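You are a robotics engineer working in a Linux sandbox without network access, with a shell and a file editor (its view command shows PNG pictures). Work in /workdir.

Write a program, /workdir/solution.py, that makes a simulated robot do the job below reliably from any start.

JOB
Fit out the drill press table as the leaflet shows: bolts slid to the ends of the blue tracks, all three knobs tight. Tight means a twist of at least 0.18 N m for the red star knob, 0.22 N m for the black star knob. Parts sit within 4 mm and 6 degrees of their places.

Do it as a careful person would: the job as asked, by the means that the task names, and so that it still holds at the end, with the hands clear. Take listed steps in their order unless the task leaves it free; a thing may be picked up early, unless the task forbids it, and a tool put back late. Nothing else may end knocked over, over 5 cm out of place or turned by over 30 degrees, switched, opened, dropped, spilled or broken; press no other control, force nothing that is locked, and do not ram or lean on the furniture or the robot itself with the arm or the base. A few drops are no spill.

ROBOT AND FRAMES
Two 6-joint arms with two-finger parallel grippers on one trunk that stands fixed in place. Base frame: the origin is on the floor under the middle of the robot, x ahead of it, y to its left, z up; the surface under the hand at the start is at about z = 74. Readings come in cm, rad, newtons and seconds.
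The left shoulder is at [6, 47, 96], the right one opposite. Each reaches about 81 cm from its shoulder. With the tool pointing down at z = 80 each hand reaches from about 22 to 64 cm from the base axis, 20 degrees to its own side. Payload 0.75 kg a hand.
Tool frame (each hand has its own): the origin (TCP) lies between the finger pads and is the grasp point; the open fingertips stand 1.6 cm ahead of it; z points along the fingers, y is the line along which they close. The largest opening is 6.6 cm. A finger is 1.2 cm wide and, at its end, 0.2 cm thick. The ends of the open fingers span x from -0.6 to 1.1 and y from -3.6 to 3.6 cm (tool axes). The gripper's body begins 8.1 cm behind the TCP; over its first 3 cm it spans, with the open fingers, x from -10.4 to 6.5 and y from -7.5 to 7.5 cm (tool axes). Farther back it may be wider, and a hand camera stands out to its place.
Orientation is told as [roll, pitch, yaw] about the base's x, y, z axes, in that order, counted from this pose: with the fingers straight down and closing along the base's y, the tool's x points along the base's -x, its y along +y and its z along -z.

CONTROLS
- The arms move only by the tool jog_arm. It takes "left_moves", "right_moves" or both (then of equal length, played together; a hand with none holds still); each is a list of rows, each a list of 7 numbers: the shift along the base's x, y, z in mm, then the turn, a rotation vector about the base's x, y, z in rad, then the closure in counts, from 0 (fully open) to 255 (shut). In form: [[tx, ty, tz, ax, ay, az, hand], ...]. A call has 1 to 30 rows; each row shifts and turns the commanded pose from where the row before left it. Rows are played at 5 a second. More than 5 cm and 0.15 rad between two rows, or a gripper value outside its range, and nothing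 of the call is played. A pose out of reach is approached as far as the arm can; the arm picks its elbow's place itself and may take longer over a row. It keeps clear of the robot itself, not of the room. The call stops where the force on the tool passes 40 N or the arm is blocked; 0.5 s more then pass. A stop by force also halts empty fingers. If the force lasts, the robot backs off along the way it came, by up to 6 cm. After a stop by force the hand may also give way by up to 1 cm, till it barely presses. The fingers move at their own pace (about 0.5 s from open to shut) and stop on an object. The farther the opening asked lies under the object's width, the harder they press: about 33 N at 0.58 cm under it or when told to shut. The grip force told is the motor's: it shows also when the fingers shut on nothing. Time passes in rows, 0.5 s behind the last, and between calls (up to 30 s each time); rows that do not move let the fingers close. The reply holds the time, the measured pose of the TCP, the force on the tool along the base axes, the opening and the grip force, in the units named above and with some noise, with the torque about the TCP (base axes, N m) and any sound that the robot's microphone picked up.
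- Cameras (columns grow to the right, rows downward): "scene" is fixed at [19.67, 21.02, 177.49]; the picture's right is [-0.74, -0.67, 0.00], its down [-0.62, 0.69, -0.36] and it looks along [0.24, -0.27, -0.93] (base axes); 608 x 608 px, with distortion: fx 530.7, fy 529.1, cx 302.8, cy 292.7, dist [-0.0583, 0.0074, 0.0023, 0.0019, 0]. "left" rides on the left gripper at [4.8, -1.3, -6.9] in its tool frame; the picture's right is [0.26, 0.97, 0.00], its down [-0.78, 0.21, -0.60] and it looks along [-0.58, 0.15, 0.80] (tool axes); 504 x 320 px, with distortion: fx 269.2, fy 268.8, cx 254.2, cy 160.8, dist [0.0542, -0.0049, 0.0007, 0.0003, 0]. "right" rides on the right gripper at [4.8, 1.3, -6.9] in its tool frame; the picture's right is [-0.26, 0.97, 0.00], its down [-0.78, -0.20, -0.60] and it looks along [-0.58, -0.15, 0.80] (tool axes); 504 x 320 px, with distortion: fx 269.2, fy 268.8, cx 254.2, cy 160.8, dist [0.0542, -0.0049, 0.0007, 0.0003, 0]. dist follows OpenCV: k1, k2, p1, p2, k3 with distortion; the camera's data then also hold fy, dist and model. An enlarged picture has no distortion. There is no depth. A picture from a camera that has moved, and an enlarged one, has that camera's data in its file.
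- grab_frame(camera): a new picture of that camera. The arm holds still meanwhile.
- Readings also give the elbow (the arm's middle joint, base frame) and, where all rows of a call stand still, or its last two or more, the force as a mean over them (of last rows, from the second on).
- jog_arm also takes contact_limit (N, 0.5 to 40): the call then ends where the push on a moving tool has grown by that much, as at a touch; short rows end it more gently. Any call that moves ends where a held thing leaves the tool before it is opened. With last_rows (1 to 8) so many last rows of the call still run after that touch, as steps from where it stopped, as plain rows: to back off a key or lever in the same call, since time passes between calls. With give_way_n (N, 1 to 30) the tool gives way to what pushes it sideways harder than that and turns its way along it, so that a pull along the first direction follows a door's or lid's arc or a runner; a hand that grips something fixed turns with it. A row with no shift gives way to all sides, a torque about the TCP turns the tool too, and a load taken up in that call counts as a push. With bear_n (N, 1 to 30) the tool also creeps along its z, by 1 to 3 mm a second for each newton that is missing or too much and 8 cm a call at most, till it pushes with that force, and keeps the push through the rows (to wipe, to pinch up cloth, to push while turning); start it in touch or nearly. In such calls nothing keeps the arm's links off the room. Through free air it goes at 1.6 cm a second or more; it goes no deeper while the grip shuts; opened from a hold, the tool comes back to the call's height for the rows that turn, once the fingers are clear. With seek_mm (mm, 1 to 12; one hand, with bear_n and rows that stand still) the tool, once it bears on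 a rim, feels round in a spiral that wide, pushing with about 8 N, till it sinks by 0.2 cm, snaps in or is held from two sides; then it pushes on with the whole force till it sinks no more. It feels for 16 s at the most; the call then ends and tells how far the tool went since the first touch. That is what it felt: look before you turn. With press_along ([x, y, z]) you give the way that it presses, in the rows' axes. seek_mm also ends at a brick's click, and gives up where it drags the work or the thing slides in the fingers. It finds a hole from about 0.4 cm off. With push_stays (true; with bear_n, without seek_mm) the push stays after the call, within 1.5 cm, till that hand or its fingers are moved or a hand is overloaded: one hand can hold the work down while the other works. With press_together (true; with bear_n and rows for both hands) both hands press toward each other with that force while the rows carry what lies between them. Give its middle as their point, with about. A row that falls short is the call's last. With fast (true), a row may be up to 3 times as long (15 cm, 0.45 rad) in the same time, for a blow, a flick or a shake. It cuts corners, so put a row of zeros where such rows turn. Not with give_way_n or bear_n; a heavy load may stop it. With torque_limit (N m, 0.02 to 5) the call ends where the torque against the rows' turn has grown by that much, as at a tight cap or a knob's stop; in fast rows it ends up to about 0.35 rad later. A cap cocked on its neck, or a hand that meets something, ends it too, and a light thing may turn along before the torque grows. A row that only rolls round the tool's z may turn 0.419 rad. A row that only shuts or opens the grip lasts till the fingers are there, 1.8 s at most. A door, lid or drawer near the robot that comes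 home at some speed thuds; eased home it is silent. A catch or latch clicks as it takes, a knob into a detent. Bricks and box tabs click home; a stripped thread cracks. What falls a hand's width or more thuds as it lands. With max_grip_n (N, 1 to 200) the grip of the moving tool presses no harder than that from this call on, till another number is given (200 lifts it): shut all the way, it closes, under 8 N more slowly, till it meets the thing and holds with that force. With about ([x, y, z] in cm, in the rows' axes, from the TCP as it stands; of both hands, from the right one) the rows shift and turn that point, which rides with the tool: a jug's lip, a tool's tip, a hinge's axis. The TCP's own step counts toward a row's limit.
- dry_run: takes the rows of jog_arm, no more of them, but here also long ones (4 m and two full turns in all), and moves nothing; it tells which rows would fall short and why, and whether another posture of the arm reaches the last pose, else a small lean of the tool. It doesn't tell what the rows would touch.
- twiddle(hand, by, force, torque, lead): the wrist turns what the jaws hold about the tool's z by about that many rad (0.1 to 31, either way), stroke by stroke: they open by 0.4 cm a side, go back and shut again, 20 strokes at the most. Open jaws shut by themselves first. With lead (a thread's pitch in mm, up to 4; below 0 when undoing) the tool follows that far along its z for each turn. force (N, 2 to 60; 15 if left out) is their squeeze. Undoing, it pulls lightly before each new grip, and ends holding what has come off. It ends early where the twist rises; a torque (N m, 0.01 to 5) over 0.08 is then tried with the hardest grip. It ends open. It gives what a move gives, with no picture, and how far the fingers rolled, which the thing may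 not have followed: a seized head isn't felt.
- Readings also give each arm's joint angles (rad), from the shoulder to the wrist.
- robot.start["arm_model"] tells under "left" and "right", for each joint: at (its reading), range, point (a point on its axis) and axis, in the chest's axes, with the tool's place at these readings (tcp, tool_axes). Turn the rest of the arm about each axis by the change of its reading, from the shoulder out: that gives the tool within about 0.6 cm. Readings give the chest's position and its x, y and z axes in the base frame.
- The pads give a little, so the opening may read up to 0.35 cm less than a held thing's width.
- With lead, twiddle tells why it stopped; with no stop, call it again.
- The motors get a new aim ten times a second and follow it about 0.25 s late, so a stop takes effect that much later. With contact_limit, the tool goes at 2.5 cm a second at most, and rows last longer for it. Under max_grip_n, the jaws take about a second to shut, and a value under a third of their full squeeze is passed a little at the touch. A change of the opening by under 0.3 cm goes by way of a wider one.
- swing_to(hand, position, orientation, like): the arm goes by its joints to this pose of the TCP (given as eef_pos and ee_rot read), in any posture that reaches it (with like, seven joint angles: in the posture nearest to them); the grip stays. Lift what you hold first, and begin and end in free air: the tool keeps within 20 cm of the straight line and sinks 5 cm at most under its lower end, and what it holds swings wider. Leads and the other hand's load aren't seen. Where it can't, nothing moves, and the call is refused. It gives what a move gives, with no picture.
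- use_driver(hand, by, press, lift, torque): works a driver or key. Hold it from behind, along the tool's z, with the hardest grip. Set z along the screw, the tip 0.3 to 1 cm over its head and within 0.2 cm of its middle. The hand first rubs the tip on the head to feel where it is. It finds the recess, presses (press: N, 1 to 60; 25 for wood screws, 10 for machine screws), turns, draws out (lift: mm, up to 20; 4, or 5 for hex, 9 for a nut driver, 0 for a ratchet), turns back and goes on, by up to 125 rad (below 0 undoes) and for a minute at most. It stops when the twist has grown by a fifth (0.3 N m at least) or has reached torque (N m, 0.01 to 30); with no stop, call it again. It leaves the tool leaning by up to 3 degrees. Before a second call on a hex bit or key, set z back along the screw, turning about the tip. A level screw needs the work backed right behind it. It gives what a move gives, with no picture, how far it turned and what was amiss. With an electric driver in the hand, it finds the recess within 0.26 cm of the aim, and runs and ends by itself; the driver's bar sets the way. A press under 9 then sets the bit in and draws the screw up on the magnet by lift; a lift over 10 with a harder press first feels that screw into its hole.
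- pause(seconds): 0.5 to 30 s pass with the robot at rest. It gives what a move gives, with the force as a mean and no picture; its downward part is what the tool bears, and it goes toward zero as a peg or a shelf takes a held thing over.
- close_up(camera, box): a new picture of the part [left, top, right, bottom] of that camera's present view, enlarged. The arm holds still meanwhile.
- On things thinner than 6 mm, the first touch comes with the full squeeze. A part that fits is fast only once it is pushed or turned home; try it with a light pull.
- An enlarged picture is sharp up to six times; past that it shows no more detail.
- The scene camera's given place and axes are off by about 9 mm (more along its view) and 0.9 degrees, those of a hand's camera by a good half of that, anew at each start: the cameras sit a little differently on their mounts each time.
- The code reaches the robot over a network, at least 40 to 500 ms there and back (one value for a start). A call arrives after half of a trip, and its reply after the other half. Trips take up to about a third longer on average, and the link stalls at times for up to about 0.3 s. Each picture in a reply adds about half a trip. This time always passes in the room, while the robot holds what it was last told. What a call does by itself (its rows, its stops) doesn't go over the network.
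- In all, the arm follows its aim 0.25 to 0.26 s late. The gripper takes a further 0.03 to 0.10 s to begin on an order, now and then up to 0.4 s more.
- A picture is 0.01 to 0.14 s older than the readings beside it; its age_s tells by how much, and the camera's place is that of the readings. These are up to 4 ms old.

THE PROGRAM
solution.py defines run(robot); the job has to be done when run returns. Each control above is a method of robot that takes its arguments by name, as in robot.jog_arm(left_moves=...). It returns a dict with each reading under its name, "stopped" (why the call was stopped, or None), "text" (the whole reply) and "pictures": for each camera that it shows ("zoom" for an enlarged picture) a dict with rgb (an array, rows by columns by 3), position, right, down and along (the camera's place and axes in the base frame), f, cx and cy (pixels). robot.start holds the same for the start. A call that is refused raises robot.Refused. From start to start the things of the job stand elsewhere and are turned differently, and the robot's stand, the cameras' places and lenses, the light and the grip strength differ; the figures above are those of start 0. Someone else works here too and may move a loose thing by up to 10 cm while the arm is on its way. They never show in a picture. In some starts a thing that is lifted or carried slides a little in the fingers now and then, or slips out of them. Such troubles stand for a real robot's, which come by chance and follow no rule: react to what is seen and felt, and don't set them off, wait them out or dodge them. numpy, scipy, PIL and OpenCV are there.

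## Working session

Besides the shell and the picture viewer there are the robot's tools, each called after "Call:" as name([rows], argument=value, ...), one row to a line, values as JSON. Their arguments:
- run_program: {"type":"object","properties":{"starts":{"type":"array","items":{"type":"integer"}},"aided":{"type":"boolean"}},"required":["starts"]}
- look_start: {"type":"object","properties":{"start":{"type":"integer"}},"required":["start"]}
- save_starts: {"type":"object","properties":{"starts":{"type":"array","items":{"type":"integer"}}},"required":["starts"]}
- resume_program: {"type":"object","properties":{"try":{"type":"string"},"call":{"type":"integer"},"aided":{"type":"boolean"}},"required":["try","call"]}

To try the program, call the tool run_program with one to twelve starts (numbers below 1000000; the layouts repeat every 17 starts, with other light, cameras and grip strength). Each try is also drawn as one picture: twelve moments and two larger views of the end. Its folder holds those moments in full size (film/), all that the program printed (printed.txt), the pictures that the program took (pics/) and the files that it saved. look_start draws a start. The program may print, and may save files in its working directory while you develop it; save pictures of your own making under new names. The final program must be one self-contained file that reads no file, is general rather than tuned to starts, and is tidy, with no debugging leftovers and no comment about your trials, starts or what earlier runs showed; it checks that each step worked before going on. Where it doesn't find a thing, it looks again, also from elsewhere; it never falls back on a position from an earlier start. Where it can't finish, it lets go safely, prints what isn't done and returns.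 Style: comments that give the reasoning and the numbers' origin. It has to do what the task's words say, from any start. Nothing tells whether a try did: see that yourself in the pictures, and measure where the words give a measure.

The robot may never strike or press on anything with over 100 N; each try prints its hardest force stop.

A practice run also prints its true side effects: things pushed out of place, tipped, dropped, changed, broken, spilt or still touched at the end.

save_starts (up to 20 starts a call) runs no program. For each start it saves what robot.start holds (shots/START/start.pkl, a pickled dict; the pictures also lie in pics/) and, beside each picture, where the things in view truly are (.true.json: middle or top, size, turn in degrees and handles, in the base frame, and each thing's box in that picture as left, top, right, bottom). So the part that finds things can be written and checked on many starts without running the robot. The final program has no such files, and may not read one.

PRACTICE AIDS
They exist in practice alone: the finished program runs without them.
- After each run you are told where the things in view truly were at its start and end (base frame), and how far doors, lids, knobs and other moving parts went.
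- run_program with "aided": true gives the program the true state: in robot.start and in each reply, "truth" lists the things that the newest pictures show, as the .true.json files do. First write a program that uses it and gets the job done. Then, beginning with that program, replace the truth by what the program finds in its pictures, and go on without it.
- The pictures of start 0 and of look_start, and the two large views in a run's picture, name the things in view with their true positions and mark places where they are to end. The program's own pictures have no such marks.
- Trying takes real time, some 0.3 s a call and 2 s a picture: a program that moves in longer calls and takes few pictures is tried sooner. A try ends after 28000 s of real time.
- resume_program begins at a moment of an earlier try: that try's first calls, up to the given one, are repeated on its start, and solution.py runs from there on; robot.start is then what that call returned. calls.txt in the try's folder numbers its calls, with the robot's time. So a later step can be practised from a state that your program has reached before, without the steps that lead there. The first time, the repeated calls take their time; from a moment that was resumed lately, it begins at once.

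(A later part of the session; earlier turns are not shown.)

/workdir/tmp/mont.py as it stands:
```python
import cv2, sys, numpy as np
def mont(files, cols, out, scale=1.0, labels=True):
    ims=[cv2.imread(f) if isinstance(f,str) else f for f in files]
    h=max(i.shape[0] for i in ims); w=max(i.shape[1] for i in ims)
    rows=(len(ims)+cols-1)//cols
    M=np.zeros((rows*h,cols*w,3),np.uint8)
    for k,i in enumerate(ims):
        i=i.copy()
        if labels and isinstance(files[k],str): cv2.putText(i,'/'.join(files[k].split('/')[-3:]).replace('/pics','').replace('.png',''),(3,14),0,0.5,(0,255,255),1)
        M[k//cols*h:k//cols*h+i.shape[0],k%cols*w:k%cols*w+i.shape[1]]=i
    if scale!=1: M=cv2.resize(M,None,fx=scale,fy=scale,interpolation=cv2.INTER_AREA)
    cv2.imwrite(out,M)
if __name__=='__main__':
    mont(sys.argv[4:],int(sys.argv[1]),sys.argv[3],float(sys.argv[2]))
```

```bash
cd /workdir && cat src/k_job.py
```

```text
# ---------------------------------------------------------------- the job

WRIST = 2.62  # strokes of five sixths of a turn, within the last joint's range of 3.05
TIGHT = 0.4  # N m as read: the task's 0.22, the wrist's friction of up to 0.1, and some to spare


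class Job(Planner):
    """The leaflet's steps."""

    def __init__(self, robot):
        super().__init__(robot)
        add, around = self.add, range(0, 360, 15)
        # The table is gripped by the strip between its pocket and its front edge.
        strip = POCKET_Y - POCKET_WIDTH / 2 - TRACK_MOUTH
        self.table = add(Part, "table", TABLE, strip, (0, TRACK_MOUTH + strip / 2, 2.0), 1.55,
                         (0, 180))
        self.board = add(Thing, "hardware board", BOARD)
        self.fence = add(Fence, "fence", FENCE, 4.0, (0, 0, 2.6), 1.6, (0, 180), detour=2.0,
                         cants=CANTS)
        self.insert = add(Part, "insert", INSERT, 5.6, (0, 0, 1.1), 0.55, (0, 90, 180, 270))
        self.block = add(Part, "stop block", STOP_BLOCK, 3.6, (0, 0, 3.35), 2.5, (90, 270),
                         cants=CANTS)
        # A knob is held in two opposite hollows, on the axis that the wrist turns about.
        self.knobs = [add(Knob, name, shape, width, (0, 0, 1.55), 0.75, range(0, 360, 60), side=0)
                      for name, shape, width in [("black knob", BLACK_KNOB, 3.55)] * 2
                      + [("red knob", RED_KNOB, 2.65)]]
        self.bolts = [add(Bolt, "bolt", BOLT, 0.79, (0, 0, 4.6), 3.6, around, opening=2.8,
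                          detour=3.0) for _ in range(2)]
        # A washer overhangs its rib on two sides; there the fingers get past it.
        self.washers = [add(Part, "washer", WASHER, 2.4, (0, 0, WASHER_TOP / 2), -0.42,
                            (60, 90, 120, 240, 270, 300), side=0.5, opening=3.8, detour=3.0)
                        for _ in range(2)]
        self.leaflet = add(Leaflet, "leaflet", LEAFLET)
        self.leaflet.convincing = 0.9  # its print is not modelled
        self.parts = [*self.bolts, self.insert, self.fence, *self.washers, *self.knobs[:2],
                      self.block, self.knobs[2]]
        self.undone = list(self.parts)
        for parts, places, z in ((self.bolts, BOLT_PLACES, BOLT_SEAT),
                                 (self.washers, WASHER_PLACES, RIB_TOP)):
            for part, x in zip(parts, places):
                part.put(shift(x, 0, z), part.resting(0.1) * (1, 1, 1, 1, 1, 0.5), self.board)
        self.prior = self.belief.P.copy()

    def assign_seats(self):
        """Of two like parts, the one that lies farther left goes to the track farther left."""
        def leftward(parts):
            return sorted(parts, key=lambda part: part.pose()[1, 3])

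        table, fence = self.table, self.fence
        tracks = np.array([-TRACK_X, TRACK_X]) * (1 if table.pose()[1, 0] > 0 else -1)
        fence_top = TABLE_TOP + FENCE_TOP - CHANNEL_FLOOR  # above a bolt's foot
        free = BOLT_LENGTH - fence_top  # of a bolt, above the fence
        for x, bolt, washer, knob in zip(tracks, leftward(self.bolts), leftward(self.washers),
                                         leftward(self.knobs[:2])):
            bolt.seat = Seat(table, shift(x, FENCE_Y, CHANNEL_FLOOR))
            bolt.entrance = Seat(table, shift(x, TRACK_MOUTH - HEAD_LENGTH / 2 - 0.3,
                                              (CHANNEL_FLOOR + CHANNEL_ROOF - HEAD_HEIGHT) / 2))
            washer.seat = Seat(bolt, shift(z=fence_top), free)
            knob.seat = Seat(bolt, shift(z=fence_top + WASHER_TOP), free - WASHER_TOP, upright=True)
        depth = TABLE_TOP - POCKET_FLOOR
        self.insert.seat = Seat(table, shift(0, POCKET_Y, POCKET_FLOOR), depth, depth)
        fence.seat = Seat(table, shift(0, FENCE_Y, TABLE_TOP), FENCE_TOP + free)
        # The block's legs meet the fence first, and its bore the stud 0.6 cm later.
        self.block.seat = Seat(fence, shift(STUD_X, 0, FENCE_TOP - BLOCK_ROOF), BLOCK_ROOF,
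                               BLOCK_ROOF, trial=1.15)
        block_top = FENCE_TOP + BLOCK_TOP - BLOCK_ROOF
        self.knobs[2].seat = Seat(fence, shift(STUD_X, 0, block_top), STUD_TOP - block_top,
                                  upright=True)

    # ---- getting ready

    def survey(self):
        """Find everything. Seeing the same things from the hands calibrates the arms."""
        # One thing mistaken bends all calibrations, so each try starts from nothing.
        self.belief.x, self.belief.P = np.zeros(len(self.prior)), self.prior.copy()
        loose = [thing for thing in self.things if not thing.parent and thing is not self.leaflet]
        for thing in loose:
            thing.known = False
        for arm in self.arms:
            self.park(arm)
        for arm in self.arms:
            if not any(self.calibrate(arm) for _ in range(3)):
                raise Failed(f"the {arm.side} camera does not show its fingers")
        self.find([self.leaflet], needed=False)
        self.find(loose)
        for arm in self.arms:
            own = min((self.fence, self.board),
                      key=lambda thing: norm(thing.pose()[:3, 3] - arm.chain.shoulder))
            for thing in (self.table, own):
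                self.hover(arm, thing)
                picture = arm.picture()
                if self.fit(picture, thing, 0.5, (*thing.moves(), thing.resting(2))) is False:
                    raise Lost(thing)
                self.gauge(picture)
        self.assign_seats()

    def place_table(self):
        """Slide the table to where the hands reach its seats, after clearing the way."""
        for _ in range(8):
            way, blocking = self.route()
            if not blocking and not way.any():
                return
            for part in blocking:
                self.set_aside(part, *self.detours(part, way))
            if not blocking:
                self.pull(way)
        raise Failed("the table does not get to its place")

    def pull(self, way):
        """Slide the table along its way, as far as one hand reaches."""
        table = self.table
        places = spread_over(table.pose(), way)
        worst = np.maximum.accumulate(self.holding(table, places), 1)
        if np.isinf(worst[:, :3].min((0, 2))).any():
            return self.hook(way[:7][-1])
        arm, last = self.fetch(table, places, worst - 0.3 * np.arange(len(way))[:, None])
        if norm(step_of(inv(places[0]) @ table.pose())[:3]) < 1.5:
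            poses = spread_over(arm.pose(), way[:last + 1])
            if arm.follow([arm.joints_for(T) for T in poses], 1.5):
                lag = (poses[-1] - arm.pose())[:3, 3]  # the table's drag holds the hand back
                arm.proceed(shift(*lag[:2]) @ poses[-1], 1.5)
        T = table.pose()
        self.let_go(arm, Seat(None, level(*T[:2, 3], BENCH, yaw_of(T))), table.resting(0.7))
        self.hover(arm, table)
        self.spot(arm.picture(), table)

    def hook(self, by):
        """Drag the table with shut fingers in its pocket, when its front strip is out of reach."""
        table = self.table
        arm = self.nearest(table)
        self.hover(arm, table)
        self.spot(arm.picture(), table)
        place = apply(table.pose(), (0, POCKET_Y, POCKET_FLOOR + 0.3))
        poses = np.array([pointing(place, arm.bearing(place), lean) @ shift(*-TIP_ENDS.mean(0))
                          for lean in LEANS])
        strain = arm.chain.strain(poses)
        if np.isinf(strain.min()):
            raise Failed("the table is out of reach")
        T = poses[strain.argmin()]
        arm.grip(0)
        self.travel(arm, shift(z=3) @ T)
        arm.settle(T, TIP * UP, 0.2)
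        table.put(shift(*by) @ table.pose(), table.resting(1.5))
        arm.proceed(shift(*by + 2.3 * unit(by)) @ T, 1.5)  # the fingers start 2.3 cm from the wall
        arm.relax()
        arm.follow(arm.line(shift(z=4) @ arm.pose()), 1.5)
        arm.grip(OPENING)
        self.relocate(table)

    def set_aside(self, part, spots, costs):
        """Set a part down on the best of these spots."""
        table = self.table.pose()
        arm, k = self.fetch(part, shift(z=0.6) @ spots, costs)
        seat = (Seat(self.table, inv(table) @ spots[k]) if spots[k, 2, 3] > BENCH + 1
                else Seat(None, spots[k]))
        self.lower(arm, seat)
        self.let_go(arm, seat, part.resting(0.25))
        self.inspect(arm, part)

    def bring(self, part):
        """Get a part into a hand that can take it to its seat, if need be by a detour."""
        seat = part.entrance or part.seat
        for detours_made in range(3):
            targets = seat.pose(z=seat.entry + 0.5) @ part.turns
            seating = self.seating(part, self.table.pose()[None])[:, 0]
            direct = self.choose(part, targets, seating)[3] - part.detour - 2 * detours_made
            if direct < 0:
                break
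            spots, costs = self.detours(part, np.zeros((1, 3)))
            if direct <= self.choose(part, shift(z=0.6) @ spots, costs)[3]:
                break
            self.set_aside(part, spots, costs)
        return self.fetch(part, targets, seating)[0]

    # ---- the steps

    def feed(self, bolt):
        """Bring a bolt's head into the mouth of its track, and slide it on.

        The head has only 1 mm of play up and down. But its nose fits 3.5 mm deep
        between the lips. So it comes down through them at a slant, which leaves
        3 mm of play, lands on the channel's floor, and goes on from that height.
        """
        arm, seat = self.bring(bolt), bolt.entrance
        facing = self.aim(arm, seat, 0)

        def goal(forward, up):
            return seat.pose(0, forward, up) @ facing @ inv(bolt.local())

        def enters(T, least, tilt):
            """Go on to T. Whether the head has then come so far in, upright and under the lips."""
            arm.proceed(T, 0.5)
            with contextlib.suppress(Failed):
                self.watch(arm, seat, 8)
                miss = seat.miss(bolt)
                return miss[1] > least and abs(miss[2]) < 0.35 and norm(miss[3:5]) < tilt

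        mouth = seat.pose(y=HEAD_LENGTH / 2 + 1.5)[:3, 3]
        self.travel(arm, arm.drawn_in(goal(next(
            (y for y in (-0.7, 2, 4, 6) if arm.sees(goal(y, 4), mouth)), 9), 4)))
        self.watch(arm, seat)
        slant, foot = 0.6, bolt.local()[:3, 3]
        back = UP - slant * self.table.pose()[:3, 1]
        # The nose is at the mouth at 0.3 forward, and the floor at -0.1 up.
        for landing, press in ((0.68, 0.1), (0.68, 0), (0.55, 0.2), (0.85, -0.1), (0.68, 0.1)):
            arm.settle(goal(landing - 1.3 * slant, 1.2), foot, 0.1, back=back)
            self.watch(arm, seat, 8)
            depth = -0.4  # this presses on the floor with 2 N
            arm.glide(goal(landing, -0.1), foot, -0.1 - depth, back)
            if seat.miss(bolt)[2] > 0.08:  # the arm lags, or the head lies on the lips
                depth -= min(seat.miss(bolt)[2] + 0.1, 0.4)
                arm.proceed(goal(landing + 0.2, depth), 0.3)
            landed = seat.miss(bolt)[2]
            if abs(landed + 0.1) < 0.25:
                # A shoulder that turns back takes the push off by its friction. One that
                # goes on sinking does not, and the nose would stick and swing the bolt round.
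                if arm.joints_for(goal(1.9, landed))[1] > arm.q[1]:
                    arm.relax()
                    depth = landed - press
                deep = goal(3.5, depth)
                if enters(goal(1.9, depth), 1.1, 0.1) and enters(deep, 2.4, 0.17):
                    return self.slide(arm, deep)
            arm.follow(arm.line(arm.drawn_in(goal(-0.5, max(0, seat.miss(bolt)[2])))), 1.0)
        raise Failed("the bolt does not go into its track")

    def slide(self, arm, T):
        """Slide the held part along the tracks till the hand is at T, and let it stand there."""
        part = arm.held
        arm.proceed(T)
        short = min(part.seat.miss(part)[1], 0)
        self.let_go(arm, Seat(self.table, part.seat.local @ shift(y=short)),
                    SEATED * ((0.5, 3, 1, 3, 3, 3) if part.entrance else (0.5, 1, 1, 0.2, 0.2, 0.5)))
        self.inspect(arm, part)

    def push_home(self, part):
        """Slide a bolt, or the fence with both bolts, to the end of the tracks."""
        for pushes in range(4):
            if not part.engaged() or part.seated() and (pushes or part.short() < 0.2):
                return
            along = self.table.pose()[:3, 1]
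            places = spread_over(part.pose(), np.outer(
                np.linspace(0, -part.seat.miss(part)[1], 8), along))
            worst = np.maximum.accumulate(self.holding(part, places), 1)
            arm, last = self.fetch(part, places, worst - 0.5 * np.arange(8)[:, None])
            # Aiming 0.6 cm too far presses it home with 3 N, less than slides the table.
            left = (0.6 - part.seat.miss(part)[1]) * last / 7
            self.slide(arm, shift(*left * along + 0.08 * UP) @ arm.pose())

    def fit_bolt(self, bolt):
        if not bolt.engaged():
            self.feed(bolt)
        self.push_home(bolt)

    def fit_plain(self, part):
        if part.parent in self.arms or not (part.seated() or part.engaged()):
            arm = self.bring(part)
            self.lower(arm, part.seat)
            self.let_go(arm, part.seat)
            self.inspect(arm, part)

    def fit_fence(self, fence):
        self.fit_plain(fence)
        if fence.engaged():
            for bolt in self.bolts:  # from now on they go where the fence goes
                bolt.put(inv(fence.seat.local) @ bolt.seat.local, SEATED * (0.5, 0.5, 1, 1, 1, 1),
                         fence)
            self.push_home(fence)

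    @staticmethod
    def stroke(arm, push):
        """Turn the held knob on, to the wrist's end or till it resists. True once it is tight."""
        goal = arm.joints_for(shift(*push - 0.1 * UP) @ arm.pose())  # it sinks by the pitch
        goal[5] = WRIST
        for _ in range(4):
            if arm.q[5] > WRIST or arm.follow([goal], torque_limit=0.12) and arm.twist() < 0.15:
                break
            # The twist then grows by 1 N m to the radian, and reads up to 0.05 N m off.
            twists = [0.0, 0.0]
            while (arm.q[5] < WRIST + 0.3 and len(twists) < 40
                   and (len(twists) < 7 or max(twists[-2:]) > 0.12)):
                arm.roll(0.04 if twists[-1] < 0.28 else 0.02)
                twists.append(arm.twist())
                # A twist that levels off just short of it means a weak grip slipping round.
                if np.mean(twists[-3:]) > TIGHT or sum(twists[-12:]) / 12 > 0.8 * TIGHT:
                    return True
        return False

    def regrip(self, arm):
        """Let the knob stand on its thread, turn the wrist back above it, and take it again."""
        knob, seat = arm.held, arm.held.seat
        height = np.clip(seat.miss(knob)[2], 0, seat.entry)
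        arm.relax()
        self.release(arm, Seat(seat.host, seat.local @ shift(z=height)),
                     SEATED * (1, 1, 5, 2, 2, 3), OPENING)
        arm.follow(arm.line(shift(z=1.6) @ arm.pose()), 1.5)
        arm.roll(-np.round((arm.q[5] + WRIST) / knob.shape.period) * knob.shape.period)
        picture = arm.picture()
        self.spot(picture, seat.host, needed=False)
        if not self.fit(picture, knob, 0.3, np.outer((0, 1), [0.3, 0.3, 0.3, 0.05, 0.05, 0.2]),
                        moved=0.55):
            raise Lost(knob)
        knob.grip = min(np.flatnonzero(~knob.leaning), key=lambda grip: norm(
            arm.miss(knob.pose() @ knob.grips[grip], knob.pad())[3:]))
        arm.settle(knob.pose() @ knob.grips[knob.grip], knob.pad(), (0.1, 0.1, 0.2), 3)
        if not self.shut(arm, knob):
            raise Lost(knob)

    def caught(self, arm):
        """Whether the held knob stays down on its thread under a light pull."""
        knob, seat, down = arm.held, arm.held.seat, arm.pose()
        arm.follow(arm.line(shift(z=0.8) @ down), 0.5)
        # The table may rise with it. That counts as the hand's error, and is forgotten again.
        before = self.state(knob)
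        arm.loosen([0.15, 0.15, 0.3, 0.01, 0.01, 0.003])
        with contextlib.suppress(Failed):  # then the readings alone have to tell
            self.watch(arm, seat, 2 * knob.shape.radius + 8)
        miss = seat.miss(knob)
        self.restore(knob, before)
        if miss[2] > seat.entry + 0.3 or norm(miss[:2]) > 0.38:  # a bolt has 2 mm of play
            return False
        arm.follow(arm.line(down), 0.5)
        return True

    def start_thread(self, knob):
        arm = self.bring(knob)
        for _ in range(4):
            self.lower(arm, knob.seat)
            self.stroke(arm, -0.2 * UP)
            if self.caught(arm):
                return arm
        raise Failed(f"the {knob.name} does not catch its thread")

    def take_hold(self, knob):
        """Grip a knob that is on its thread."""
        here = knob.pose()[None]
        return self.fetch(knob, here, self.holding(knob, here, upright=True))[0]

    def fit_knob(self, knob):
        # The first knob fixes the fence for good. Till then, any stroke may slide it back.
        fence, first = self.fence, knob is self.knobs[0]
        if first and knob.parent not in self.arms:
            self.push_home(fence)
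        arm = self.take_hold(knob) if knob.engaged() else self.start_thread(knob)
        for _ in range(20):  # twice as many strokes as the thread is long
            if arm.q[5] > WRIST - 0.5:
                self.regrip(arm)
            if first and not fence.seated():
                raise Failed("the fence has slid back")
            if self.stroke(arm, 0.3 * first * self.table.pose()[:3, 1]):  # 1.5 N, homeward
                break
        else:
            raise Failed(f"the {knob.name} does not get tight")
        self.let_go(arm, knob.seat, SEATED * (1, 1, 1, 1, 1, 20))
        self.inspect(arm, knob)
        if first and not fence.seated():
            self.take_hold(knob).roll(-1.5)
            raise Failed("the fence was clamped out of place, and is loose again")

    def fit_part(self, part):
        steps = {Bolt: self.fit_bolt, Fence: self.fit_fence, Knob: self.fit_knob}
        steps.get(type(part), self.fit_plain)(part)
        if not part.seated():
            raise Failed(f"the {part.name} does not sit in its place")
        self.undone.remove(part)

    # ---- when a step fails

    def relocate(self, thing):
        """Find a thing again: where it was thought to be, in its seat, or anywhere."""
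        before, places = thing.pose(), [Seat(thing.parent, thing.local())]
        if self.recognise(thing):
            if norm((thing.pose() - before)[:3, 3]) < 0.7:
                thing.least -= 0.08  # it was there all along, and may merely show badly
            return
        if thing.parent:  # what it lies on may have been taken for being where it is not
            self.find(thing.supports()[-1:])
        if isinstance(thing, Part) and thing.origin and thing.seat:
            places.append(thing.seat)
        for place in places[not thing.parent:]:
            thing.put(place.local, thing.resting(0.15), place.host)
            if self.recognise(thing):
                return
        thing.put(places[0].local, thing.resting(0.15), places[0].host)
        self.find([thing])
        if norm((thing.pose() - before)[:3, 3]) < 0.7:
            thing.least -= 0.08

    def recover(self):
        """Let go of what cannot be lifted, and find again whatever is in doubt."""
        self.free_hands()
        for thing in self.things:
            if thing.doubted and thing.parent not in self.arms:
                self.relocate(thing)

    def free_hands(self):
        for arm in self.arms:
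            part = arm.held
            if not part:
                arm.grip(OPENING)
            elif part is self.table or part.engaged():
                host = part.seat and part.seat.host
                self.let_go(arm, Seat(host, inv(host.pose()) @ part.pose() if host
                                      else part.pose()), part.resting(0.3))

    def set_all_aside(self):
        for arm in self.arms:
            if arm.held:
                self.set_aside(arm.held, *self.detours(arm.held, np.zeros((1, 3))))

    def attempt(self, step, *details):
        """Do a step, with up to seven more tries. Every third one begins with a new grip."""
        for failures in range(8):
            try:
                if failures:
                    self.recover()
                if failures in (3, 6):
                    self.set_all_aside()
                return step(*details)
            except Failed as trouble:
                if failures == 7:
                    raise
                print(f"Trying again: {trouble}.")

    def do(self):
        self.attempt(self.survey)
        self.attempt(self.place_table)
        for part in self.parts:
            self.attempt(self.fit_part, part)

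    def withdraw(self):
        """Set down whatever a hand still holds, and fold both arms."""
        with contextlib.suppress(Failed, self.robot.Refused):
            self.free_hands()
            self.set_all_aside()
        for arm in self.arms:
            with contextlib.suppress(Failed, self.robot.Refused):
                self.park(arm)


def run(robot):
    job = Job(robot)
    try:
        job.do()
    except (Failed, robot.Refused) as trouble:
        print(f"Giving up: {trouble}.")
    job.withdraw()
    print("Not done: " + ", ".join(part.name for part in job.undone) if job.undone
          else "All parts are in place and the knobs are tight.")
```

```bash
cd /workdir && cat src/dev.py | sed -n 1,164p; cat tmp/tr.sh tmp/lg.py tmp/redo.py
```

```text
# ================================================================ development only
import ctypes, gzip, os, pickle, sys, threading, time, traceback, types
np.set_printoptions(precision=2, suppress=True, linewidth=200)
LIMIT = 4200; TRUTH = {}
class Dev:
    n = 0; fails = 0; shares = []; seen = []; log = []; truth = {}; pics = 0; t0 = 0; t = 0; k = 0
    def __init__(s, robot):
        s.r = robot; s.start = robot.start; s.Refused = robot.Refused; s.keep('start', {}, robot.start)
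    def keep(s, name, kw, r):
        d = {k: v for k, v in r.items() if k not in ('pictures', 'text')}
        if r.get('stopped') or name not in ('jog_arm', 'grab_frame', 'close_up', 'start', 'swing_to'):
            note('   #%d %s %s' % (Dev.n, name, ' | '.join(l for l in r['text'].split('\n') if not l.startswith(('left_', 'right_', 'chest', 't:')) and 'joints allow' not in l)))
        else:
            for l in r['text'].split('\n'):
                if 'sound' in l or 'heard' in l: note('   #%d %s' % (Dev.n, l))
        Dev.t = r.get('t', Dev.t); Dev.log.append((name, kw, d))
        if r.get('truth'):
            Dev.truth = r['truth']
            for t in r['truth']: TRUTH[t['name'], tuple(t['centre'])] = t
    def __getattr__(s, name):
        def call(**kw):
            if time.time() - Dev.t0 > LIMIT: raise KeyboardInterrupt('watchdog')
            Dev.n += 1; Dev.pics += name in ('grab_frame', 'close_up')
            r = getattr(s.r, name)(**kw); s.keep(name, kw, r); return r
        return call
def note(*a):
    if os.environ.get('MOCK') or os.environ.get('NOSNAP'): print(*a, flush=True)
    else:
        with open('trace.txt', 'a') as f: print(*a, file=f)
def say(*a): note('[%d t%.0f]' % (Dev.n, Dev.t), *a)
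def true_of(name):
    return [(t['centre'], t['yaw'], t['tilt']) for t in Dev.truth if name in t['name']]
def overlay(picture, thing, others, label):
    back = inv(picture.camera.pose())
    scene = [(t.shape, back @ t.pose(), t.pose()[2, :3]) for t in {thing, *others} if t.known]
    e = Edges(picture, thing.shape, back @ thing.pose(), scene)
    if not hasattr(picture, 'vis'):
        picture.vis = np.ascontiguousarray(np.clip(picture.rgb[..., ::-1], 0, 255).astype(np.uint8)); Dev.k += 1; picture.tag = '%04d_%d' % (Dev.n, Dev.k % 10); picture.line = 0
    if len(e.points):
        e.scan(3); off, ok = e.pick(np.zeros(len(e.points)), 1.5)
        for q, o in zip(e.pixels, ok): cv2.circle(picture.vis, tuple(np.rint(q * 16).astype(int).tolist()), 14, (0, 255, 0) if o else (255, 0, 255), -1, cv2.LINE_AA, 4)
    picture.line += 1
    cv2.putText(picture.vis, label, (3, picture.vis.shape[0] + 8 - 13 * picture.line), 0, 0.42, (0, 255, 255), 1)
    cv2.imwrite('o%s.jpg' % picture.tag, picture.vis, [1, 88])
_align = align
def align(picture, thing, others, *a, **k):
    r = _align(picture, thing, others, *a, **k); Dev.shares.append('%s %.2f' % (thing.name[:5], r[0] or -1))
    return r
_fit = Cell.fit
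def fit(self, picture, thing, *a, **k):
    Dev.shares = []; r = _fit(self, picture, thing, *a, **k); Dev.seen.append(' '.join(Dev.shares[:1] + [s.split()[-1] for s in Dev.shares[1:]]))
    if not os.environ.get('MOCK') and any('-1' not in s for s in Dev.shares): overlay(picture, thing, self.scenery(), Dev.seen[-1] + ' %s' % r)
    return r
Cell.fit = fit
_confirm = Cell.confirm
def confirm(self, eye, picture, thing, *a):
    Dev.shares = []; r = _confirm(self, eye, picture, thing, *a); note('   confirm %s %s %s %.2f' % (thing.name, a[0][:2, 3], ' '.join(s.split()[-1] for s in Dev.shares), r[0])); return r
Cell.confirm = confirm
def truth_for(thing):
    key = {'table': 'press table', 'black knob': 'black', 'red knob': 'red star', 'fence': 'cherry fence'}.get(thing.name, thing.name)
    c = apply(thing.pose(), thing.shape.high[2] / 2 * UP); ts = [t for t in Dev.truth if key in t['name']]
    return min(ts, key=lambda t: norm(c - t['centre'])) if ts else None
def versus(job, part):
    """Belief and truth of a part in the table's axes."""
    T = inv(job.table.pose()) @ part.pose(); c = apply(T, part.shape.high[2] / 2 * UP)
    s = '%s bel %s y%.0f t%.1f' % (part.name, c, np.degrees(yaw_of(T)), np.degrees(np.arccos(min(1, T[2, 2]))))
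    a, b = truth_for(part), truth_for(job.table)
    if a and b:
        B = level(*b['centre'][:2], BENCH, yaw_of(job.table.pose()) + np.clip(wrap(np.radians(b['yaw']) - yaw_of(job.table.pose())), -1, 1) * (abs(wrap(np.radians(b['yaw']) - yaw_of(job.table.pose()))) > .02))
        s += ' | true-bel %s y%.0f tilt %s' % (apply(inv(B), a['centre']) - c, np.degrees(wrap(np.radians(a['yaw'] - b['yaw']) - yaw_of(T), part.shape.period)), a['tilt'])
    return s
def named_shapes():
    return {**{k: v for k, v in globals().items() if isinstance(v, Shape)}}
def register():
    m = types.ModuleType('solution'); m.__dict__.update(globals()); sys.modules['solution'] = m
    for v in list(globals().values()):
        if isinstance(v, type) and v.__module__ == __name__: v.__module__ = 'solution'
def snap(job, name, a, k):
    if os.environ.get('MOCK') or os.environ.get('NOSNAP'): return
    names = {id(v): n for n, v in named_shapes().items()}
    class P(pickle.Pickler):
        def persistent_id(s, o):
            if isinstance(o, Shape): return ('shape', names.get(id(o)))
            if isinstance(o, Dev): return ('robot',)
            if isinstance(o, dict) and 'stopped' in o: return ('reply', pickle.dumps({k: v for k, v in o.items() if k not in ('pictures', 'arm_model')}))
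            if isinstance(o, np.ndarray) and o.ndim == 3 and o.size > 300000: return ('rgb', getattr(o, 'shape'))
    with gzip.open('s%04d_%s.pkl' % (Dev.n, name), 'wb', 1) as f: P(f).dump((job, name, a, k, Dev.n, Dev.pics))
def unsnap(path, robot):
    class U(pickle.Unpickler):
        def persistent_load(s, p):
            return named_shapes().get(p[1]) if p[0] == 'shape' else robot if p[0] == 'robot' else pickle.loads(p[1]) if p[0] == 'reply' else None
        def find_class(s, module, name):
            return globals()[name] if module == 'solution' else super().find_class(module, name)
    job, name, a, k, Dev.n, Dev.pics = U(gzip.open(path)).load()
    for arm in job.arms: arm.note(arm.reply) if 0 else refresh(arm)
    return job, name, a, k
def refresh(arm):
    if not hasattr(arm, 'jaws'): arm.jaws = arm.fingers[0]; arm.jaws.name = 'fingers'; arm.jaws.put(np.eye(4), np.zeros(6), arm)
    arm.jaws.shape = jaws_shape(round(arm.gap, 2))
def trace(cls, name, after=None, before=None):
    f = getattr(cls, name)
    def g(self, *a, **k):
        if not any(isinstance(x, Picture) for x in a): snap(self, name, a, k)
        if before: say(name, before(self, *a, **k))
        r = f(self, *a, **k)
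        if after: say(name, after(self, r, *a, **k), '<%s>' % ', '.join(Dev.seen[-5:])); Dev.seen = []
        return r
    setattr(cls, name, g)
def errs(j):
    out = []
    for t in j.things:
        if not t.known or t.parent: continue
        key = {'table': 'press table', 'black knob': 'black', 'red knob': 'red star', 'fence': 'cherry fence'}.get(t.name, t.name)
        ts = [x for x in TRUTH.values() if key in x['name']]; P = t.pose()
        if ts and t.name != 'leaflet':
            x = min(ts, key=lambda x: norm(P[:2, 3] - x['centre'][:2])); out.append('%s %.1f/%.0f' % (t.name[:3], norm(P[:2, 3] - x['centre'][:2]), np.degrees(wrap(yaw_of(P) - np.radians(x['yaw']), t.shape.period))))
    return ' '.join(out) + ' leaf %s' % j.leaflet.known + ' off ' + ' '.join(str(np.rint(j.belief.x[a.offsets] * 1e3).astype(int)) for a in j.arms)
trace(Job, 'calibrate', lambda j, r, arm: '%s %s' % (r, j.belief.x[arm.camera.own][:3])); trace(Job, 'recognise', lambda j, r, t: '%s %s' % (t.name, r))
trace(Job, 'recover', before=lambda j: 'doubted %s' % [t.name for t in j.things if t.doubted]); trace(Job, 'hook', lambda j, r, by: errs(j)); trace(Job, 'relocate', lambda j, r, t: versus(j, t))
for _n in ('fit_bolt', 'fit_plain', 'fit_knob', 'place_table'): trace(Job, _n)
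trace(Job, 'push_home', lambda j, r, p: '%s short %.2f' % (p.name, p.short()), lambda j, p: 'before %.2f' % p.short())
trace(Job, 'survey', lambda j, r: errs(j))
trace(Job, 'route', lambda j, r: '%s %s' % (r[0][-1], [t.name for t in r[1]]))
trace(Job, 'grasp', lambda j, r, arm, part: '%s %s %s gap %.2f lean %.0f miss %s' % (arm.side, part.name, r, arm.gap, np.degrees(np.arccos(-arm.pose()[2, 2])), arm.miss(part.pose() @ part.grips[part.grip], part.pad())[:3]))
trace(Job, 'watch', lambda j, r, arm, seat, *a: 'miss %s %s hand %s F %s %s' % (seat.miss(arm.held)[:3], np.degrees(seat.miss(arm.held)[3:]).round(), apply(arm.held.local(), arm.held.middle) - arm.held.pad(), np.round(arm.reply[arm.side + '_force']), versus(j, arm.held).split('|')[-1]))
trace(Job, 'inspect', lambda j, r, arm, part: '%s %s %s' % (part.seated(), part.seat.miss(part)[:3], versus(j, part)))
trace(Job, 'set_aside', lambda j, r, part, *a: versus(j, part))
trace(Job, 'pull', lambda j, r, way: errs(j))
trace(Job, 'regrip', lambda j, r, arm: 'short %.2f %s off %s %s' % (j.fence.short(), arm.held.seat.miss(arm.held)[:3], apply(arm.held.local(), arm.held.middle) - arm.held.pad(), versus(j, arm.held).split('|')[-1]))
_roll = Arm.roll
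def roll(arm, by, *a):
    r = _roll(arm, by, *a)
    if by > 0: say('  tighten q6 %.3f tw %.2f gap %.2f' % (arm.q[5], arm.twist(), arm.gap))
    return r
Arm.roll = roll
_print = print
def print(*a, **k):
    _print(*a, **k)
    if str(a[0]).startswith(('Trying', 'Giving')) and not os.environ.get('MOCK'): say('!!', *a, '<%s>' % ', '.join(Dev.seen[-5:]))
    Dev.fails += str(a[0]).startswith('Trying')
    if Dev.fails > 9: Dev.fails = 0; raise KeyboardInterrupt('too many failures')
def guarded(main):
    def run(robot):
        register(); Dev.t0 = time.time(); me = threading.get_ident(); done = threading.Event()
        def dog():
            last = -1
            while not done.wait(120):
                if Dev.n == last or time.time() - Dev.t0 > LIMIT + 60:
                    print('WATCHDOG', flush=True)
                    ctypes.pythonapi.PyThreadState_SetAsyncExc(ctypes.c_ulong(me), ctypes.py_object(KeyboardInterrupt))
                    if not done.wait(60): os._exit(3)
                last = Dev.n
        threading.Thread(target=dog, daemon=True).start()
        try: main(Dev(robot))
        except BaseException as e:
            m = '%r at %s' % (e, ' '.join('%s:%d' % (f.name, f.lineno) for f in traceback.extract_tb(e.__traceback__) if f.name != 'g')); print(m); say(m)
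        finally:
            done.set(); print('end; pictures', Dev.pics, 'cpu %.0f real %.0f' % (time.process_time(), time.time() - Dev.t0)); pickle.dump(Dev.log, open('log.pkl', 'wb'))
    return run
def resumed(robot):
    import base64, io
    job, name, a, k = unsnap(io.BytesIO(base64.b64decode(SNAP)), robot)
    for arm in job.arms: arm.robot = robot; arm.reply = robot.start
    return job, name, a, k
#!/bin/bash
# tr.sh run from to : compact trace
grep -v "confirm" /workdir/runs/$1/trace.txt | awk -v a=$2 -v b=$3 '{n=$1; gsub(/[\[#]/,"",n); if (n+0>=a && n+0<=b) print}' | sed 's/  */ /g; s/\[ /[/g; s/true-bel //; s/ \]/]/g' | cut -c1-${4:-200}
"""lg.py run from to side names..: readings and truth per call"""
import pickle,sys,numpy as np
L=pickle.load(open('/workdir/runs/%s/log.pkl'%sys.argv[1],'rb')); s=sys.argv[4]
for i in range(int(sys.argv[2]),int(sys.argv[3])+1):
    n,k,d=L[i]
    if s+'_eef_pos' not in d: print(i,n); continue
    t=' '.join('%s%s y%.0f t%s'%(x['name'][:3],x['centre'],x['yaw'],x['tilt']) for x in d.get('truth',[]) if any(w in x['name'] for w in sys.argv[5:]))
    print(i,n[:5],len(k.get(s+'_moves',[])),d[s+'_eef_pos'],np.round(d[s+'_force']).astype(int),d[s+'_finger_gap'],t,(d.get('stopped') or '')[:20])
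"""Re-run recorded steps with the present code: redo.py run glob [slip]"""
import sys,os,glob,re; os.environ['NOSNAP']='1'; sys.path[:0]=['/workdir','/workdir/tmp']
import solution as S, numpy as np, time
from replay import Replay, End
out='/workdir/tmp/w'; os.chdir(out)
def load(f):
    run=f.split('/')[-2]; n=int(os.path.basename(f)[1:5]); R=Replay(run,n)
    L=R.log; S.Dev.t0=time.time(); D=S.Dev(R); job,name,a,k=S.unsnap(f,D)
    for l in L[:n+1]:
        if l[2].get('truth'): S.Dev.truth=l[2]['truth']
    for arm in job.arms: arm.robot=D
    S.Dev.seen=[]
    return job,name,a,k
if __name__=='__main__':
    for f in glob.glob('o*.jpg'): os.remove(f)
    for pat in sys.argv[1:]:
        for f in sorted(glob.glob('/workdir/runs/'+pat)):
            job,name,a,k=load(f)
            if name=='watch' and os.environ.get('SLIP'): a=(a[0],a[1],float(os.environ['SLIP']),*a[3:])
            try: getattr(job,name)(*a,**k)
            except (S.Failed,End) as e: print(f[-30:],repr(e),S.Dev.seen)
```

```bash
cd /workdir && for r in 213 216 68 73; do echo "== $r"; grep -n '!!' runs/022_start$r/trace.txt | cut -c1-140 | head -8; done
```

```text
== 213
65:[282 t528] !! Trying again: the fence is not where it was. <fence 0.01 0.01>
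72:[304 t570] !! Trying again: the fence is not where it was. <>
96:[394 t735] !! Trying again: the washer does not sit in its place. <>
102:[436 t811] !! Trying again: the washer could not be gripped. <>
108:[478 t882] !! Trying again: the washer could not be gripped. <>
114:[517 t945] !! Trying again: the washer could not be gripped. <>
120:[553 t1006] !! Trying again: the washer could not be gripped. <>
126:[589 t1066] !! Trying again: the washer could not be gripped. <>
== 216
23:[50 t76] !! Trying again: the fence is not where it was. <stop  -1.00, black -1.00, black -1.00, red k -1.00, fence 0.28 0.57 0.57>
49:[102 t155] !! Trying again: the fence is not where it was. <stop  -1.00, black -1.00, black -1.00, red k -1.00, fence 0.01 0.57 0.57>
75:[154 t231] !! Trying again: the fence is not where it was. <stop  -1.00, black -1.00, black -1.00, red k -1.00, fence 0.04 0.68 0.68>
101:[206 t309] !! Trying again: the fence is not where it was. <stop  -1.00, black -1.00, black -1.00, red k -1.00, fence 0.04 0.44 0.44>
165:[457 t750] !! Trying again: the fence is not where it was. <>
230:[586 t959] !! Trying again: the fence is not to be seen. <hardw -1.00, stop  -1.00, black -1.00, black -1.00, red k -1.00>
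296:[719 t1176] !! Trying again: the fence is not to be seen. <hardw -1.00, stop  -1.00, black -1.00, black -1.00, red k -1.00>
362:[852 t1392] !! Trying again: the fence is not to be seen. <hardw -1.00, stop  -1.00, black -1.00, black -1.00, red k -1.00>
== 68
53:[226 t429] !! Trying again: the fence is not where it was. <>
104:[336 t606] !! Trying again: the fence is not to be seen. <hardw 1.00, stop  -1.00, black -1.00, black -1.00, red k -1.00>
156:[448 t781] !! Trying again: the fence is not to be seen. <hardw 1.00, stop  -1.00, black -1.00, black -1.00, red k -1.00>
208:[560 t968] !! Trying again: the fence is not to be seen. <hardw -1.00, stop  -1.00, black -1.00, black -1.00, red k -1.00>
258:[670 t1144] !! Trying again: the fence is not to be seen. <hardw -1.00, stop  -1.00, black -1.00, black -1.00, red k -1.00>
279:[728 t1253] !! Trying again: the fence is not where it was. <fence 0.01 0.01>
330:[838 t1427] !! Trying again: the fence is not to be seen. <hardw -1.00, stop  -1.00, black -1.00, black -1.00, red k -1.00>
381:[948 t1591] !! Giving up: the fence is not to be seen. <hardw -1.00, stop  -1.00, black -1.00, black -1.00, red k -1.00>
== 73
43:[93 t181] !! Trying again: there is no place for the table where the hands reach all its seats. <>
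45:[95 t186] !! Trying again: there is no place for the table where the hands reach all its seats. <>
47:[97 t190] !! Trying again: there is no place for the table where the hands reach all its seats. <>
49:[99 t194] !! Trying again: there is no place for the table where the hands reach all its seats. <>
51:[101 t198] !! Trying again: there is no place for the table where the hands reach all its seats. <>
53:[103 t202] !! Trying again: there is no place for the table where the hands reach all its seats. <>
55:[105 t206] !! Trying again: there is no place for the table where the hands reach all its seats. <>
57:[107 t210] !! Giving up: there is no place for the table where the hands reach all its seats. <>
```

```bash
cd /workdir && sed -n 1,44p runs/022_start73/trace.txt | sed 's/  */ /g' | cut -c1-220
```

```text
[10 t21] calibrate True [ 0.13 -0.03 -0.36] <finge 1.00, finge 1.00>
[15 t27] calibrate True [-0.16 0.01 0.37] <finge 0.95, finge 1.00>
 confirm leaflet [79. 28.] -1.00 0.15 0.00
 confirm leaflet [68. -6.] 0.73 0.37 1.04
 confirm leaflet [68. 11.] 0.52 0.33 0.00
 confirm leaflet [ 68. -14.5] 0.61 0.31 0.00
 confirm table [55.5 -5.5] 0.90 0.55 1.73
 confirm hardware board [ 46.7 -32.17] 0.48 0.92 1.66
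 confirm fence [40.58 15.53] 0.98 0.42 0.65 0.08 0.00
 confirm fence [35.63 16.08] 0.64 0.01 0.39 0.01 0.00
 confirm fence [52.55 28.11] 0.06 0.01 0.12 0.01 0.00
 confirm fence [52.44 13.91] 0.55 0.31 0.38 0.01 0.00
 confirm insert [50.11 33.22] 0.95 1.80
 confirm stop block [60.06 20.37] 0.89 1.51
 confirm black knob [ 38.2 -42.26] 0.76 1.52
 confirm black knob [ 45. -45.8] 0.76 1.51
 confirm red knob [ 35.85 -10.58] 0.66 1.58
 confirm fence [30. 22.] 0.17 0.01 0.11 0.01 0.00
 confirm fence [40.5 16.5] 0.22 0.01 0.22 0.01 0.00
 confirm fence [ 51. -46.5] 0.01 0.01 0.01 0.01 0.00
 confirm fence [ 52.5 -42. ] 0.01 0.01 0.01 -1.00 0.00
 confirm fence [36. -6.5] 0.13 0.01 0.13 0.01 0.00
 confirm fence [ 34.5 -15. ] 0.06 0.01 0.14 0.19 0.00
 confirm fence [ 32. -25.5] 0.04 0.01 0.11 0.01 0.00
 confirm fence [ 37. -27.] 0.01 -1.00 0.06 -1.00 0.00
 confirm fence [55. 15.] 0.41 0.01 0.31 0.18 0.00
 confirm fence [54. 19.] 0.19 0.01 0.29 0.01 0.00
 confirm fence [51. 12.] 0.17 0.01 0.22 0.01 0.00
 confirm fence [ 64. -38.5] 0.06 0.01 0.06 -1.00 0.00
 confirm fence [ 52.5 -42. ] -1.00 0.01 0.15 0.01 0.00
 confirm fence [ 70.5 -38. ] 0.11 0.01 0.13 0.01 0.00
 confirm fence [ 70.5 -35.5] 0.09 0.01 0.09 -1.00 0.00
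 confirm fence [ 53. -40.5] 0.10 0.01 0.13 0.01 0.00
 confirm fence [ 59.5 -40. ] 0.05 0.01 0.09 0.01 0.00
 confirm fence [ 64. -43.5] 0.04 0.01 0.05 0.01 0.00
 confirm fence [ 54. -47.5] 0.09 0.01 0.18 -1.00 0.00
 confirm fence [ 70. -63.] 0.38 0.01 0.33 0.01 0.00
 confirm fence [ 59. -63.] 0.27 0.01 0.23 0.01 0.00
 confirm fence [ 62.5 -54. ] 0.07 0.01 0.01 -1.00 0.00
 confirm fence [ 59. -53.5] 0.15 0.01 0.11 0.01 0.00
 confirm fence [41. 18.] 0.65 0.63 0.74 0.01 1.54
[93 t181] survey tab 0.5/-0 har 0.4/-0 fen 0.3/-0 ins 0.4/-0 sto 0.4/-0 bla 0.5/-1 bla 0.5/-0 red 0.3/-2 leaf True off [ -4 1 -2 -7 -20 -13] [ 0 2 0 -19 19 18] <inser -1.00, stop -1.00, black 1.00, black 1.00, red k -1.0
[93 t181] !! Trying again: there is no place for the table where the hands reach all its seats. <>
[93 t181] recover doubted []
```

```bash
cd /workdir && tmp/tr.sh 022_start68 195 232 220; ls runs/022_start73/pics | head -30
```

```text
[195 t372] grasp left insert True gap 5.49 lean 10 miss [0.01 0.1 -0.01] <inser 1.00, inser 0.99, inser 1.00>
[200 t385] watch miss [0.09 0.23 4.46] [0. -3. -0.] hand [-0.03 0. 0.68] F [6. -7. 4.] [0. -0.05 0.04] y-1 tilt 4 <inser 0.14 0.97, table 0.89>
[203 t391] watch miss [-0.01 0.1 2.16] [0. -0. -0.] hand [-0.03 0. 0.68] F [1. -3. 4.] [0.04 -0.02 0.04] y0 tilt 1 <inser 0.96, table 0.85>
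[205 t394] watch miss [-0.04 0.02 0.91] [0. 0. 0.] hand [-0.01 0. 0.67] F [0. -0. 4.] [0.06 -0.04 0.09] y-0 tilt 1 <inser 0.81, table 0.76 0.81>
[207 t396] watch miss [-0.06 -0.05 0.27] [0. 0. -0.] hand [0. 0. 0.66] F [-12. 19. 4.] [0.08 0.03 0.13] y0 tilt 0 <inser 0.89, table 0.68 0.71>
[214 t404] inspect True [0.01 0. -0.02] insert bel [0.01 -1.2 1.68] y-180 t0.2 | [-0.09 -0. 0.02] y-0 tilt 0 <table 0.79, table 0.91, inser 0.84>
[225 t426] grasp left fence True gap 3.97 lean 10 miss [-0. -0. 0.01] <fence 0.90, fence 0.86, fence 0.91>
 #226 jog_arm stopped in row 6 (left hand): the held thing left the tool; the commanded pose is now the measured one
[226 t429] !! Trying again: the fence is not where it was. <>
[226 t429] recover doubted ['fence']
000_left.json
000_left.png
000_right.json
000_right.png
000_scene.json
000_scene.png
009_left.json
009_left.png
011_zoom.json
011_zoom.png
015_right.json
015_right.png
017_zoom.json
017_zoom.png
023_scene.json
023_scene.png
024_scene.json
024_scene.png
025_zoom.json
025_zoom.png
026_zoom.json
026_zoom.png
027_zoom.json
027_zoom.png
029_zoom.json
029_zoom.png
030_zoom.json
030_zoom.png
031_zoom.json
031_zoom.png
```

```bash
cd /workdir && ls runs/022_start73/pics | grep scene; python3 tmp/lg.py 022_start68 222 236 left fence; python3 tmp/mont.py 3 0.8 tmp/m.png $(ls runs/022_start73/pics/*scene.png | tail -3)
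```

```text
000_scene.json
000_scene.png
023_scene.json
023_scene.png
024_scene.json
024_scene.png
042_scene.json
042_scene.png
222 jog_a 9 [52.66, 25.57, 77.44] [ 7 -4  5] 6.61 che[52.8, 25.4, 76.8] y1 t0 fen[81.0, -3.9, 87.3] y-88 t0 
223 jog_a 10 [52.68, 25.62, 77.67] [-5  1  5] 6.61 che[52.8, 25.4, 76.8] y1 t0 fen[81.0, -3.9, 87.3] y-88 t0 
224 jog_a 4 [52.73, 25.64, 77.58] [-15   4   4] 3.97 che[52.8, 25.4, 76.8] y1 t0 fen[81.0, -3.9, 87.3] y-88 t0 
225 close_up
226 jog_a 6 [52.73, 25.86, 85.05] [ 9 -4  1] 0.02 che[52.8, 19.9, 76.0] y1 t90 fen[81.0, -3.9, 87.3] y-88 t0 stopped in row 6 (le
227 jog_a 4 [52.73, 25.88, 85.04] [ 4 -1  1] 6.58 che[52.8, 19.9, 76.0] y1 t90 fen[81.0, -3.9, 87.3] y-88 t0 
228 jog_a 0 [52.73, 25.88, 85.03] [3 0 1] 6.58 che[52.8, 19.9, 76.0] y1 t90 fen[81.0, -3.9, 87.3] y-88 t0 
229 swing 0 [52.73, 25.9, 85.03] [ 3  0 -1] 6.58 che[52.8, 19.9, 76.0] y1 t90 fen[81.0, -3.9, 87.3] y-88 t0 
230 jog_a 30 [45.3, 23.6, 93.81] [ 18 -10   0] 6.58 che[52.8, 19.9, 76.0] y1 t90 
231 jog_a 3 [45.07, 23.55, 94.03] [ 18 -10   1] 6.58 che[52.8, 19.9, 76.0] y1 t90 
232 close_up
233 swing 0 [45.03, 23.55, 94.0] [ 0  0 -1] 6.58 che[52.8, 19.9, 76.0] y1 t90 
234 jog_a 18 [49.39, 32.72, 93.94] [-14   4  -2] 6.58 che[52.8, 19.9, 76.0] y1 t90 
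235 close_up
236 swing 0 [49.43, 32.73, 93.94] [ 9 -1  2] 6.58 che[52.8, 19.9, 76.0] y1 t90 
```

View /workdir/tmp/m.png

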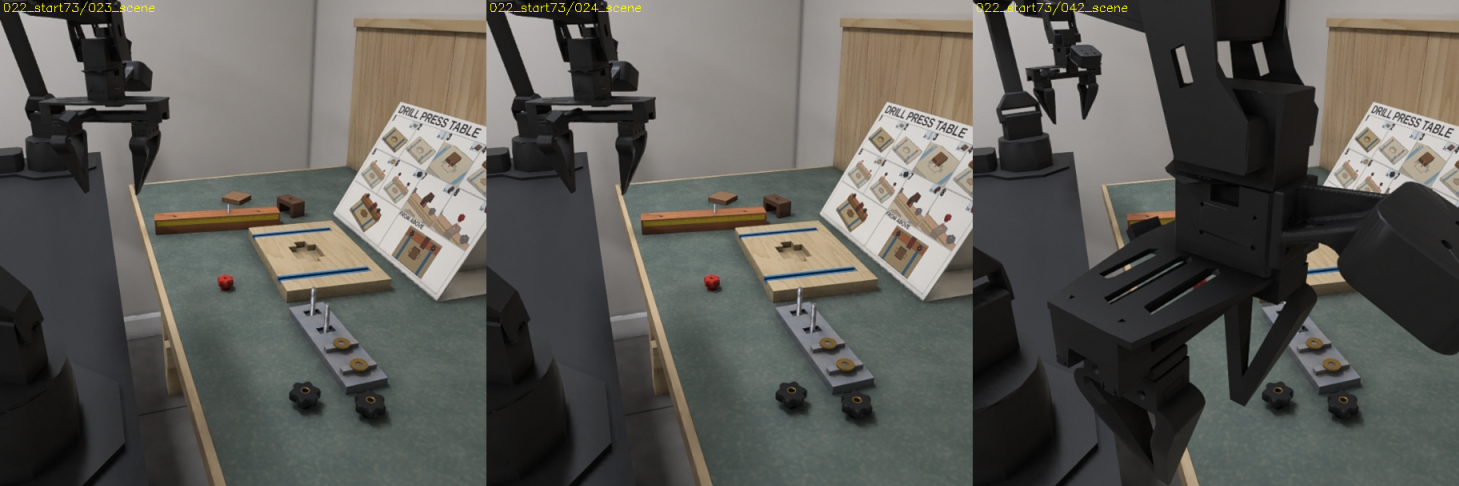

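```bash
cd /workdir && for f in runs/01[5-9]_*/trace.txt runs/02*/trace.txt; do grep -H -B2 "held thing left" $f | sed 's/  */ /g' | cut -c1-150; done; ls -d runs/01[2-9]_* runs/02* | wc -l
```

```text
runs/016_start25/trace.txt-[599 t1356] tighten q6 0.457 tw -0.71 gap 3.51
runs/016_start25/trace.txt-[600 t1357] tighten q6 0.495 tw -0.71 gap 3.52
runs/016_start25/trace.txt: #601 jog_arm stops so far: 26, the hardest at 40 N | stopped in row 8 (left hand): the held thing left the tool; the comma
runs/017_start29/trace.txt-[409 t863] recover doubted []
runs/017_start29/trace.txt-[414 t877] watch miss [ 0.03 -0.06 4.01] [ 0. -0. 0.] hand [ 0.08 0.01 -0.01] F [7. 3. 5.] true-bel [0.07 0.08 0.07] y-4 ti
runs/017_start29/trace.txt: #415 jog_arm stopped in row 5 (right hand): the held thing left the tool; the commanded pose is now the measured one
runs/017_start35/trace.txt-[260 t593] !! Trying again: the fence is not where it was. <>
runs/017_start35/trace.txt-[260 t593] recover doubted ['fence']
runs/017_start35/trace.txt: #261 jog_arm stopped in row 1 (right hand): the held thing left the tool; the commanded pose is now the measured one
runs/019_start80/trace.txt-[520 t990] inspect True [-0. -0.07 -0.08] black knob bel [9.56 6.04 7.16] y156 t0.6 | true-bel [ 0.08 -0.04 0.14] y-0 tilt 
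runs/019_start80/trace.txt-[529 t1006] grasp right black knob True gap 3.55 lean 0 miss [-0.03 -0.03 0.1 ] <black 1.00, black 0.93, black 0.81>
runs/019_start80/trace.txt: #530 jog_arm stopped in row 6 (right hand): the held thing left the tool; the commanded pose is now the measured one
runs/022_start213/trace.txt-[294 t549] relocate fence bel [22.84 6.32 2.79] y-61 t0.3 | true-bel [-0.05 0.29 0.01] y-0 tilt 0 <hardw 0.94, stop 0.89, 
runs/022_start213/trace.txt-[303 t567] grasp left fence True gap 3.96 lean 0 miss [-0.01 -0.01 0.1 ] <fence 0.92, fence 0.88, fence 1.00>
runs/022_start213/trace.txt: #304 jog_arm stopped in row 6 (left hand): the held thing left the tool; the commanded pose is now the measured one
runs/022_start216/trace.txt-[441 t717] set_aside fence bel [ 0.09 -1.12 5.2 ] y-60 t0.0 | true-bel [ 0.01 0.02 -0. ] y0 tilt 0 <>
runs/022_start216/trace.txt-[454 t745] grasp right fence True gap 3.92 lean 0 miss [-0.01 -0.02 0.08] <table 0.79, fence 0.69 0.65, table 0.72 0.72, f
runs/022_start216/trace.txt: #457 jog_arm stopped in row 10 (right hand): the held thing left the tool; the commanded pose is now the measured one
runs/022_start68/trace.txt-[214 t404] inspect True [ 0.01 0. -0.02] insert bel [ 0.01 -1.2 1.68] y-180 t0.2 | true-bel [-0.09 -0. 0.02] y-0 tilt 0 <ta
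runs/022_start68/trace.txt-[225 t426] grasp left fence True gap 3.97 lean 10 miss [-0. -0. 0.01] <fence 0.90, fence 0.86, fence 0.91>
runs/022_start68/trace.txt: #226 jog_arm stopped in row 6 (left hand): the held thing left the tool; the commanded pose is now the measured one
65
```

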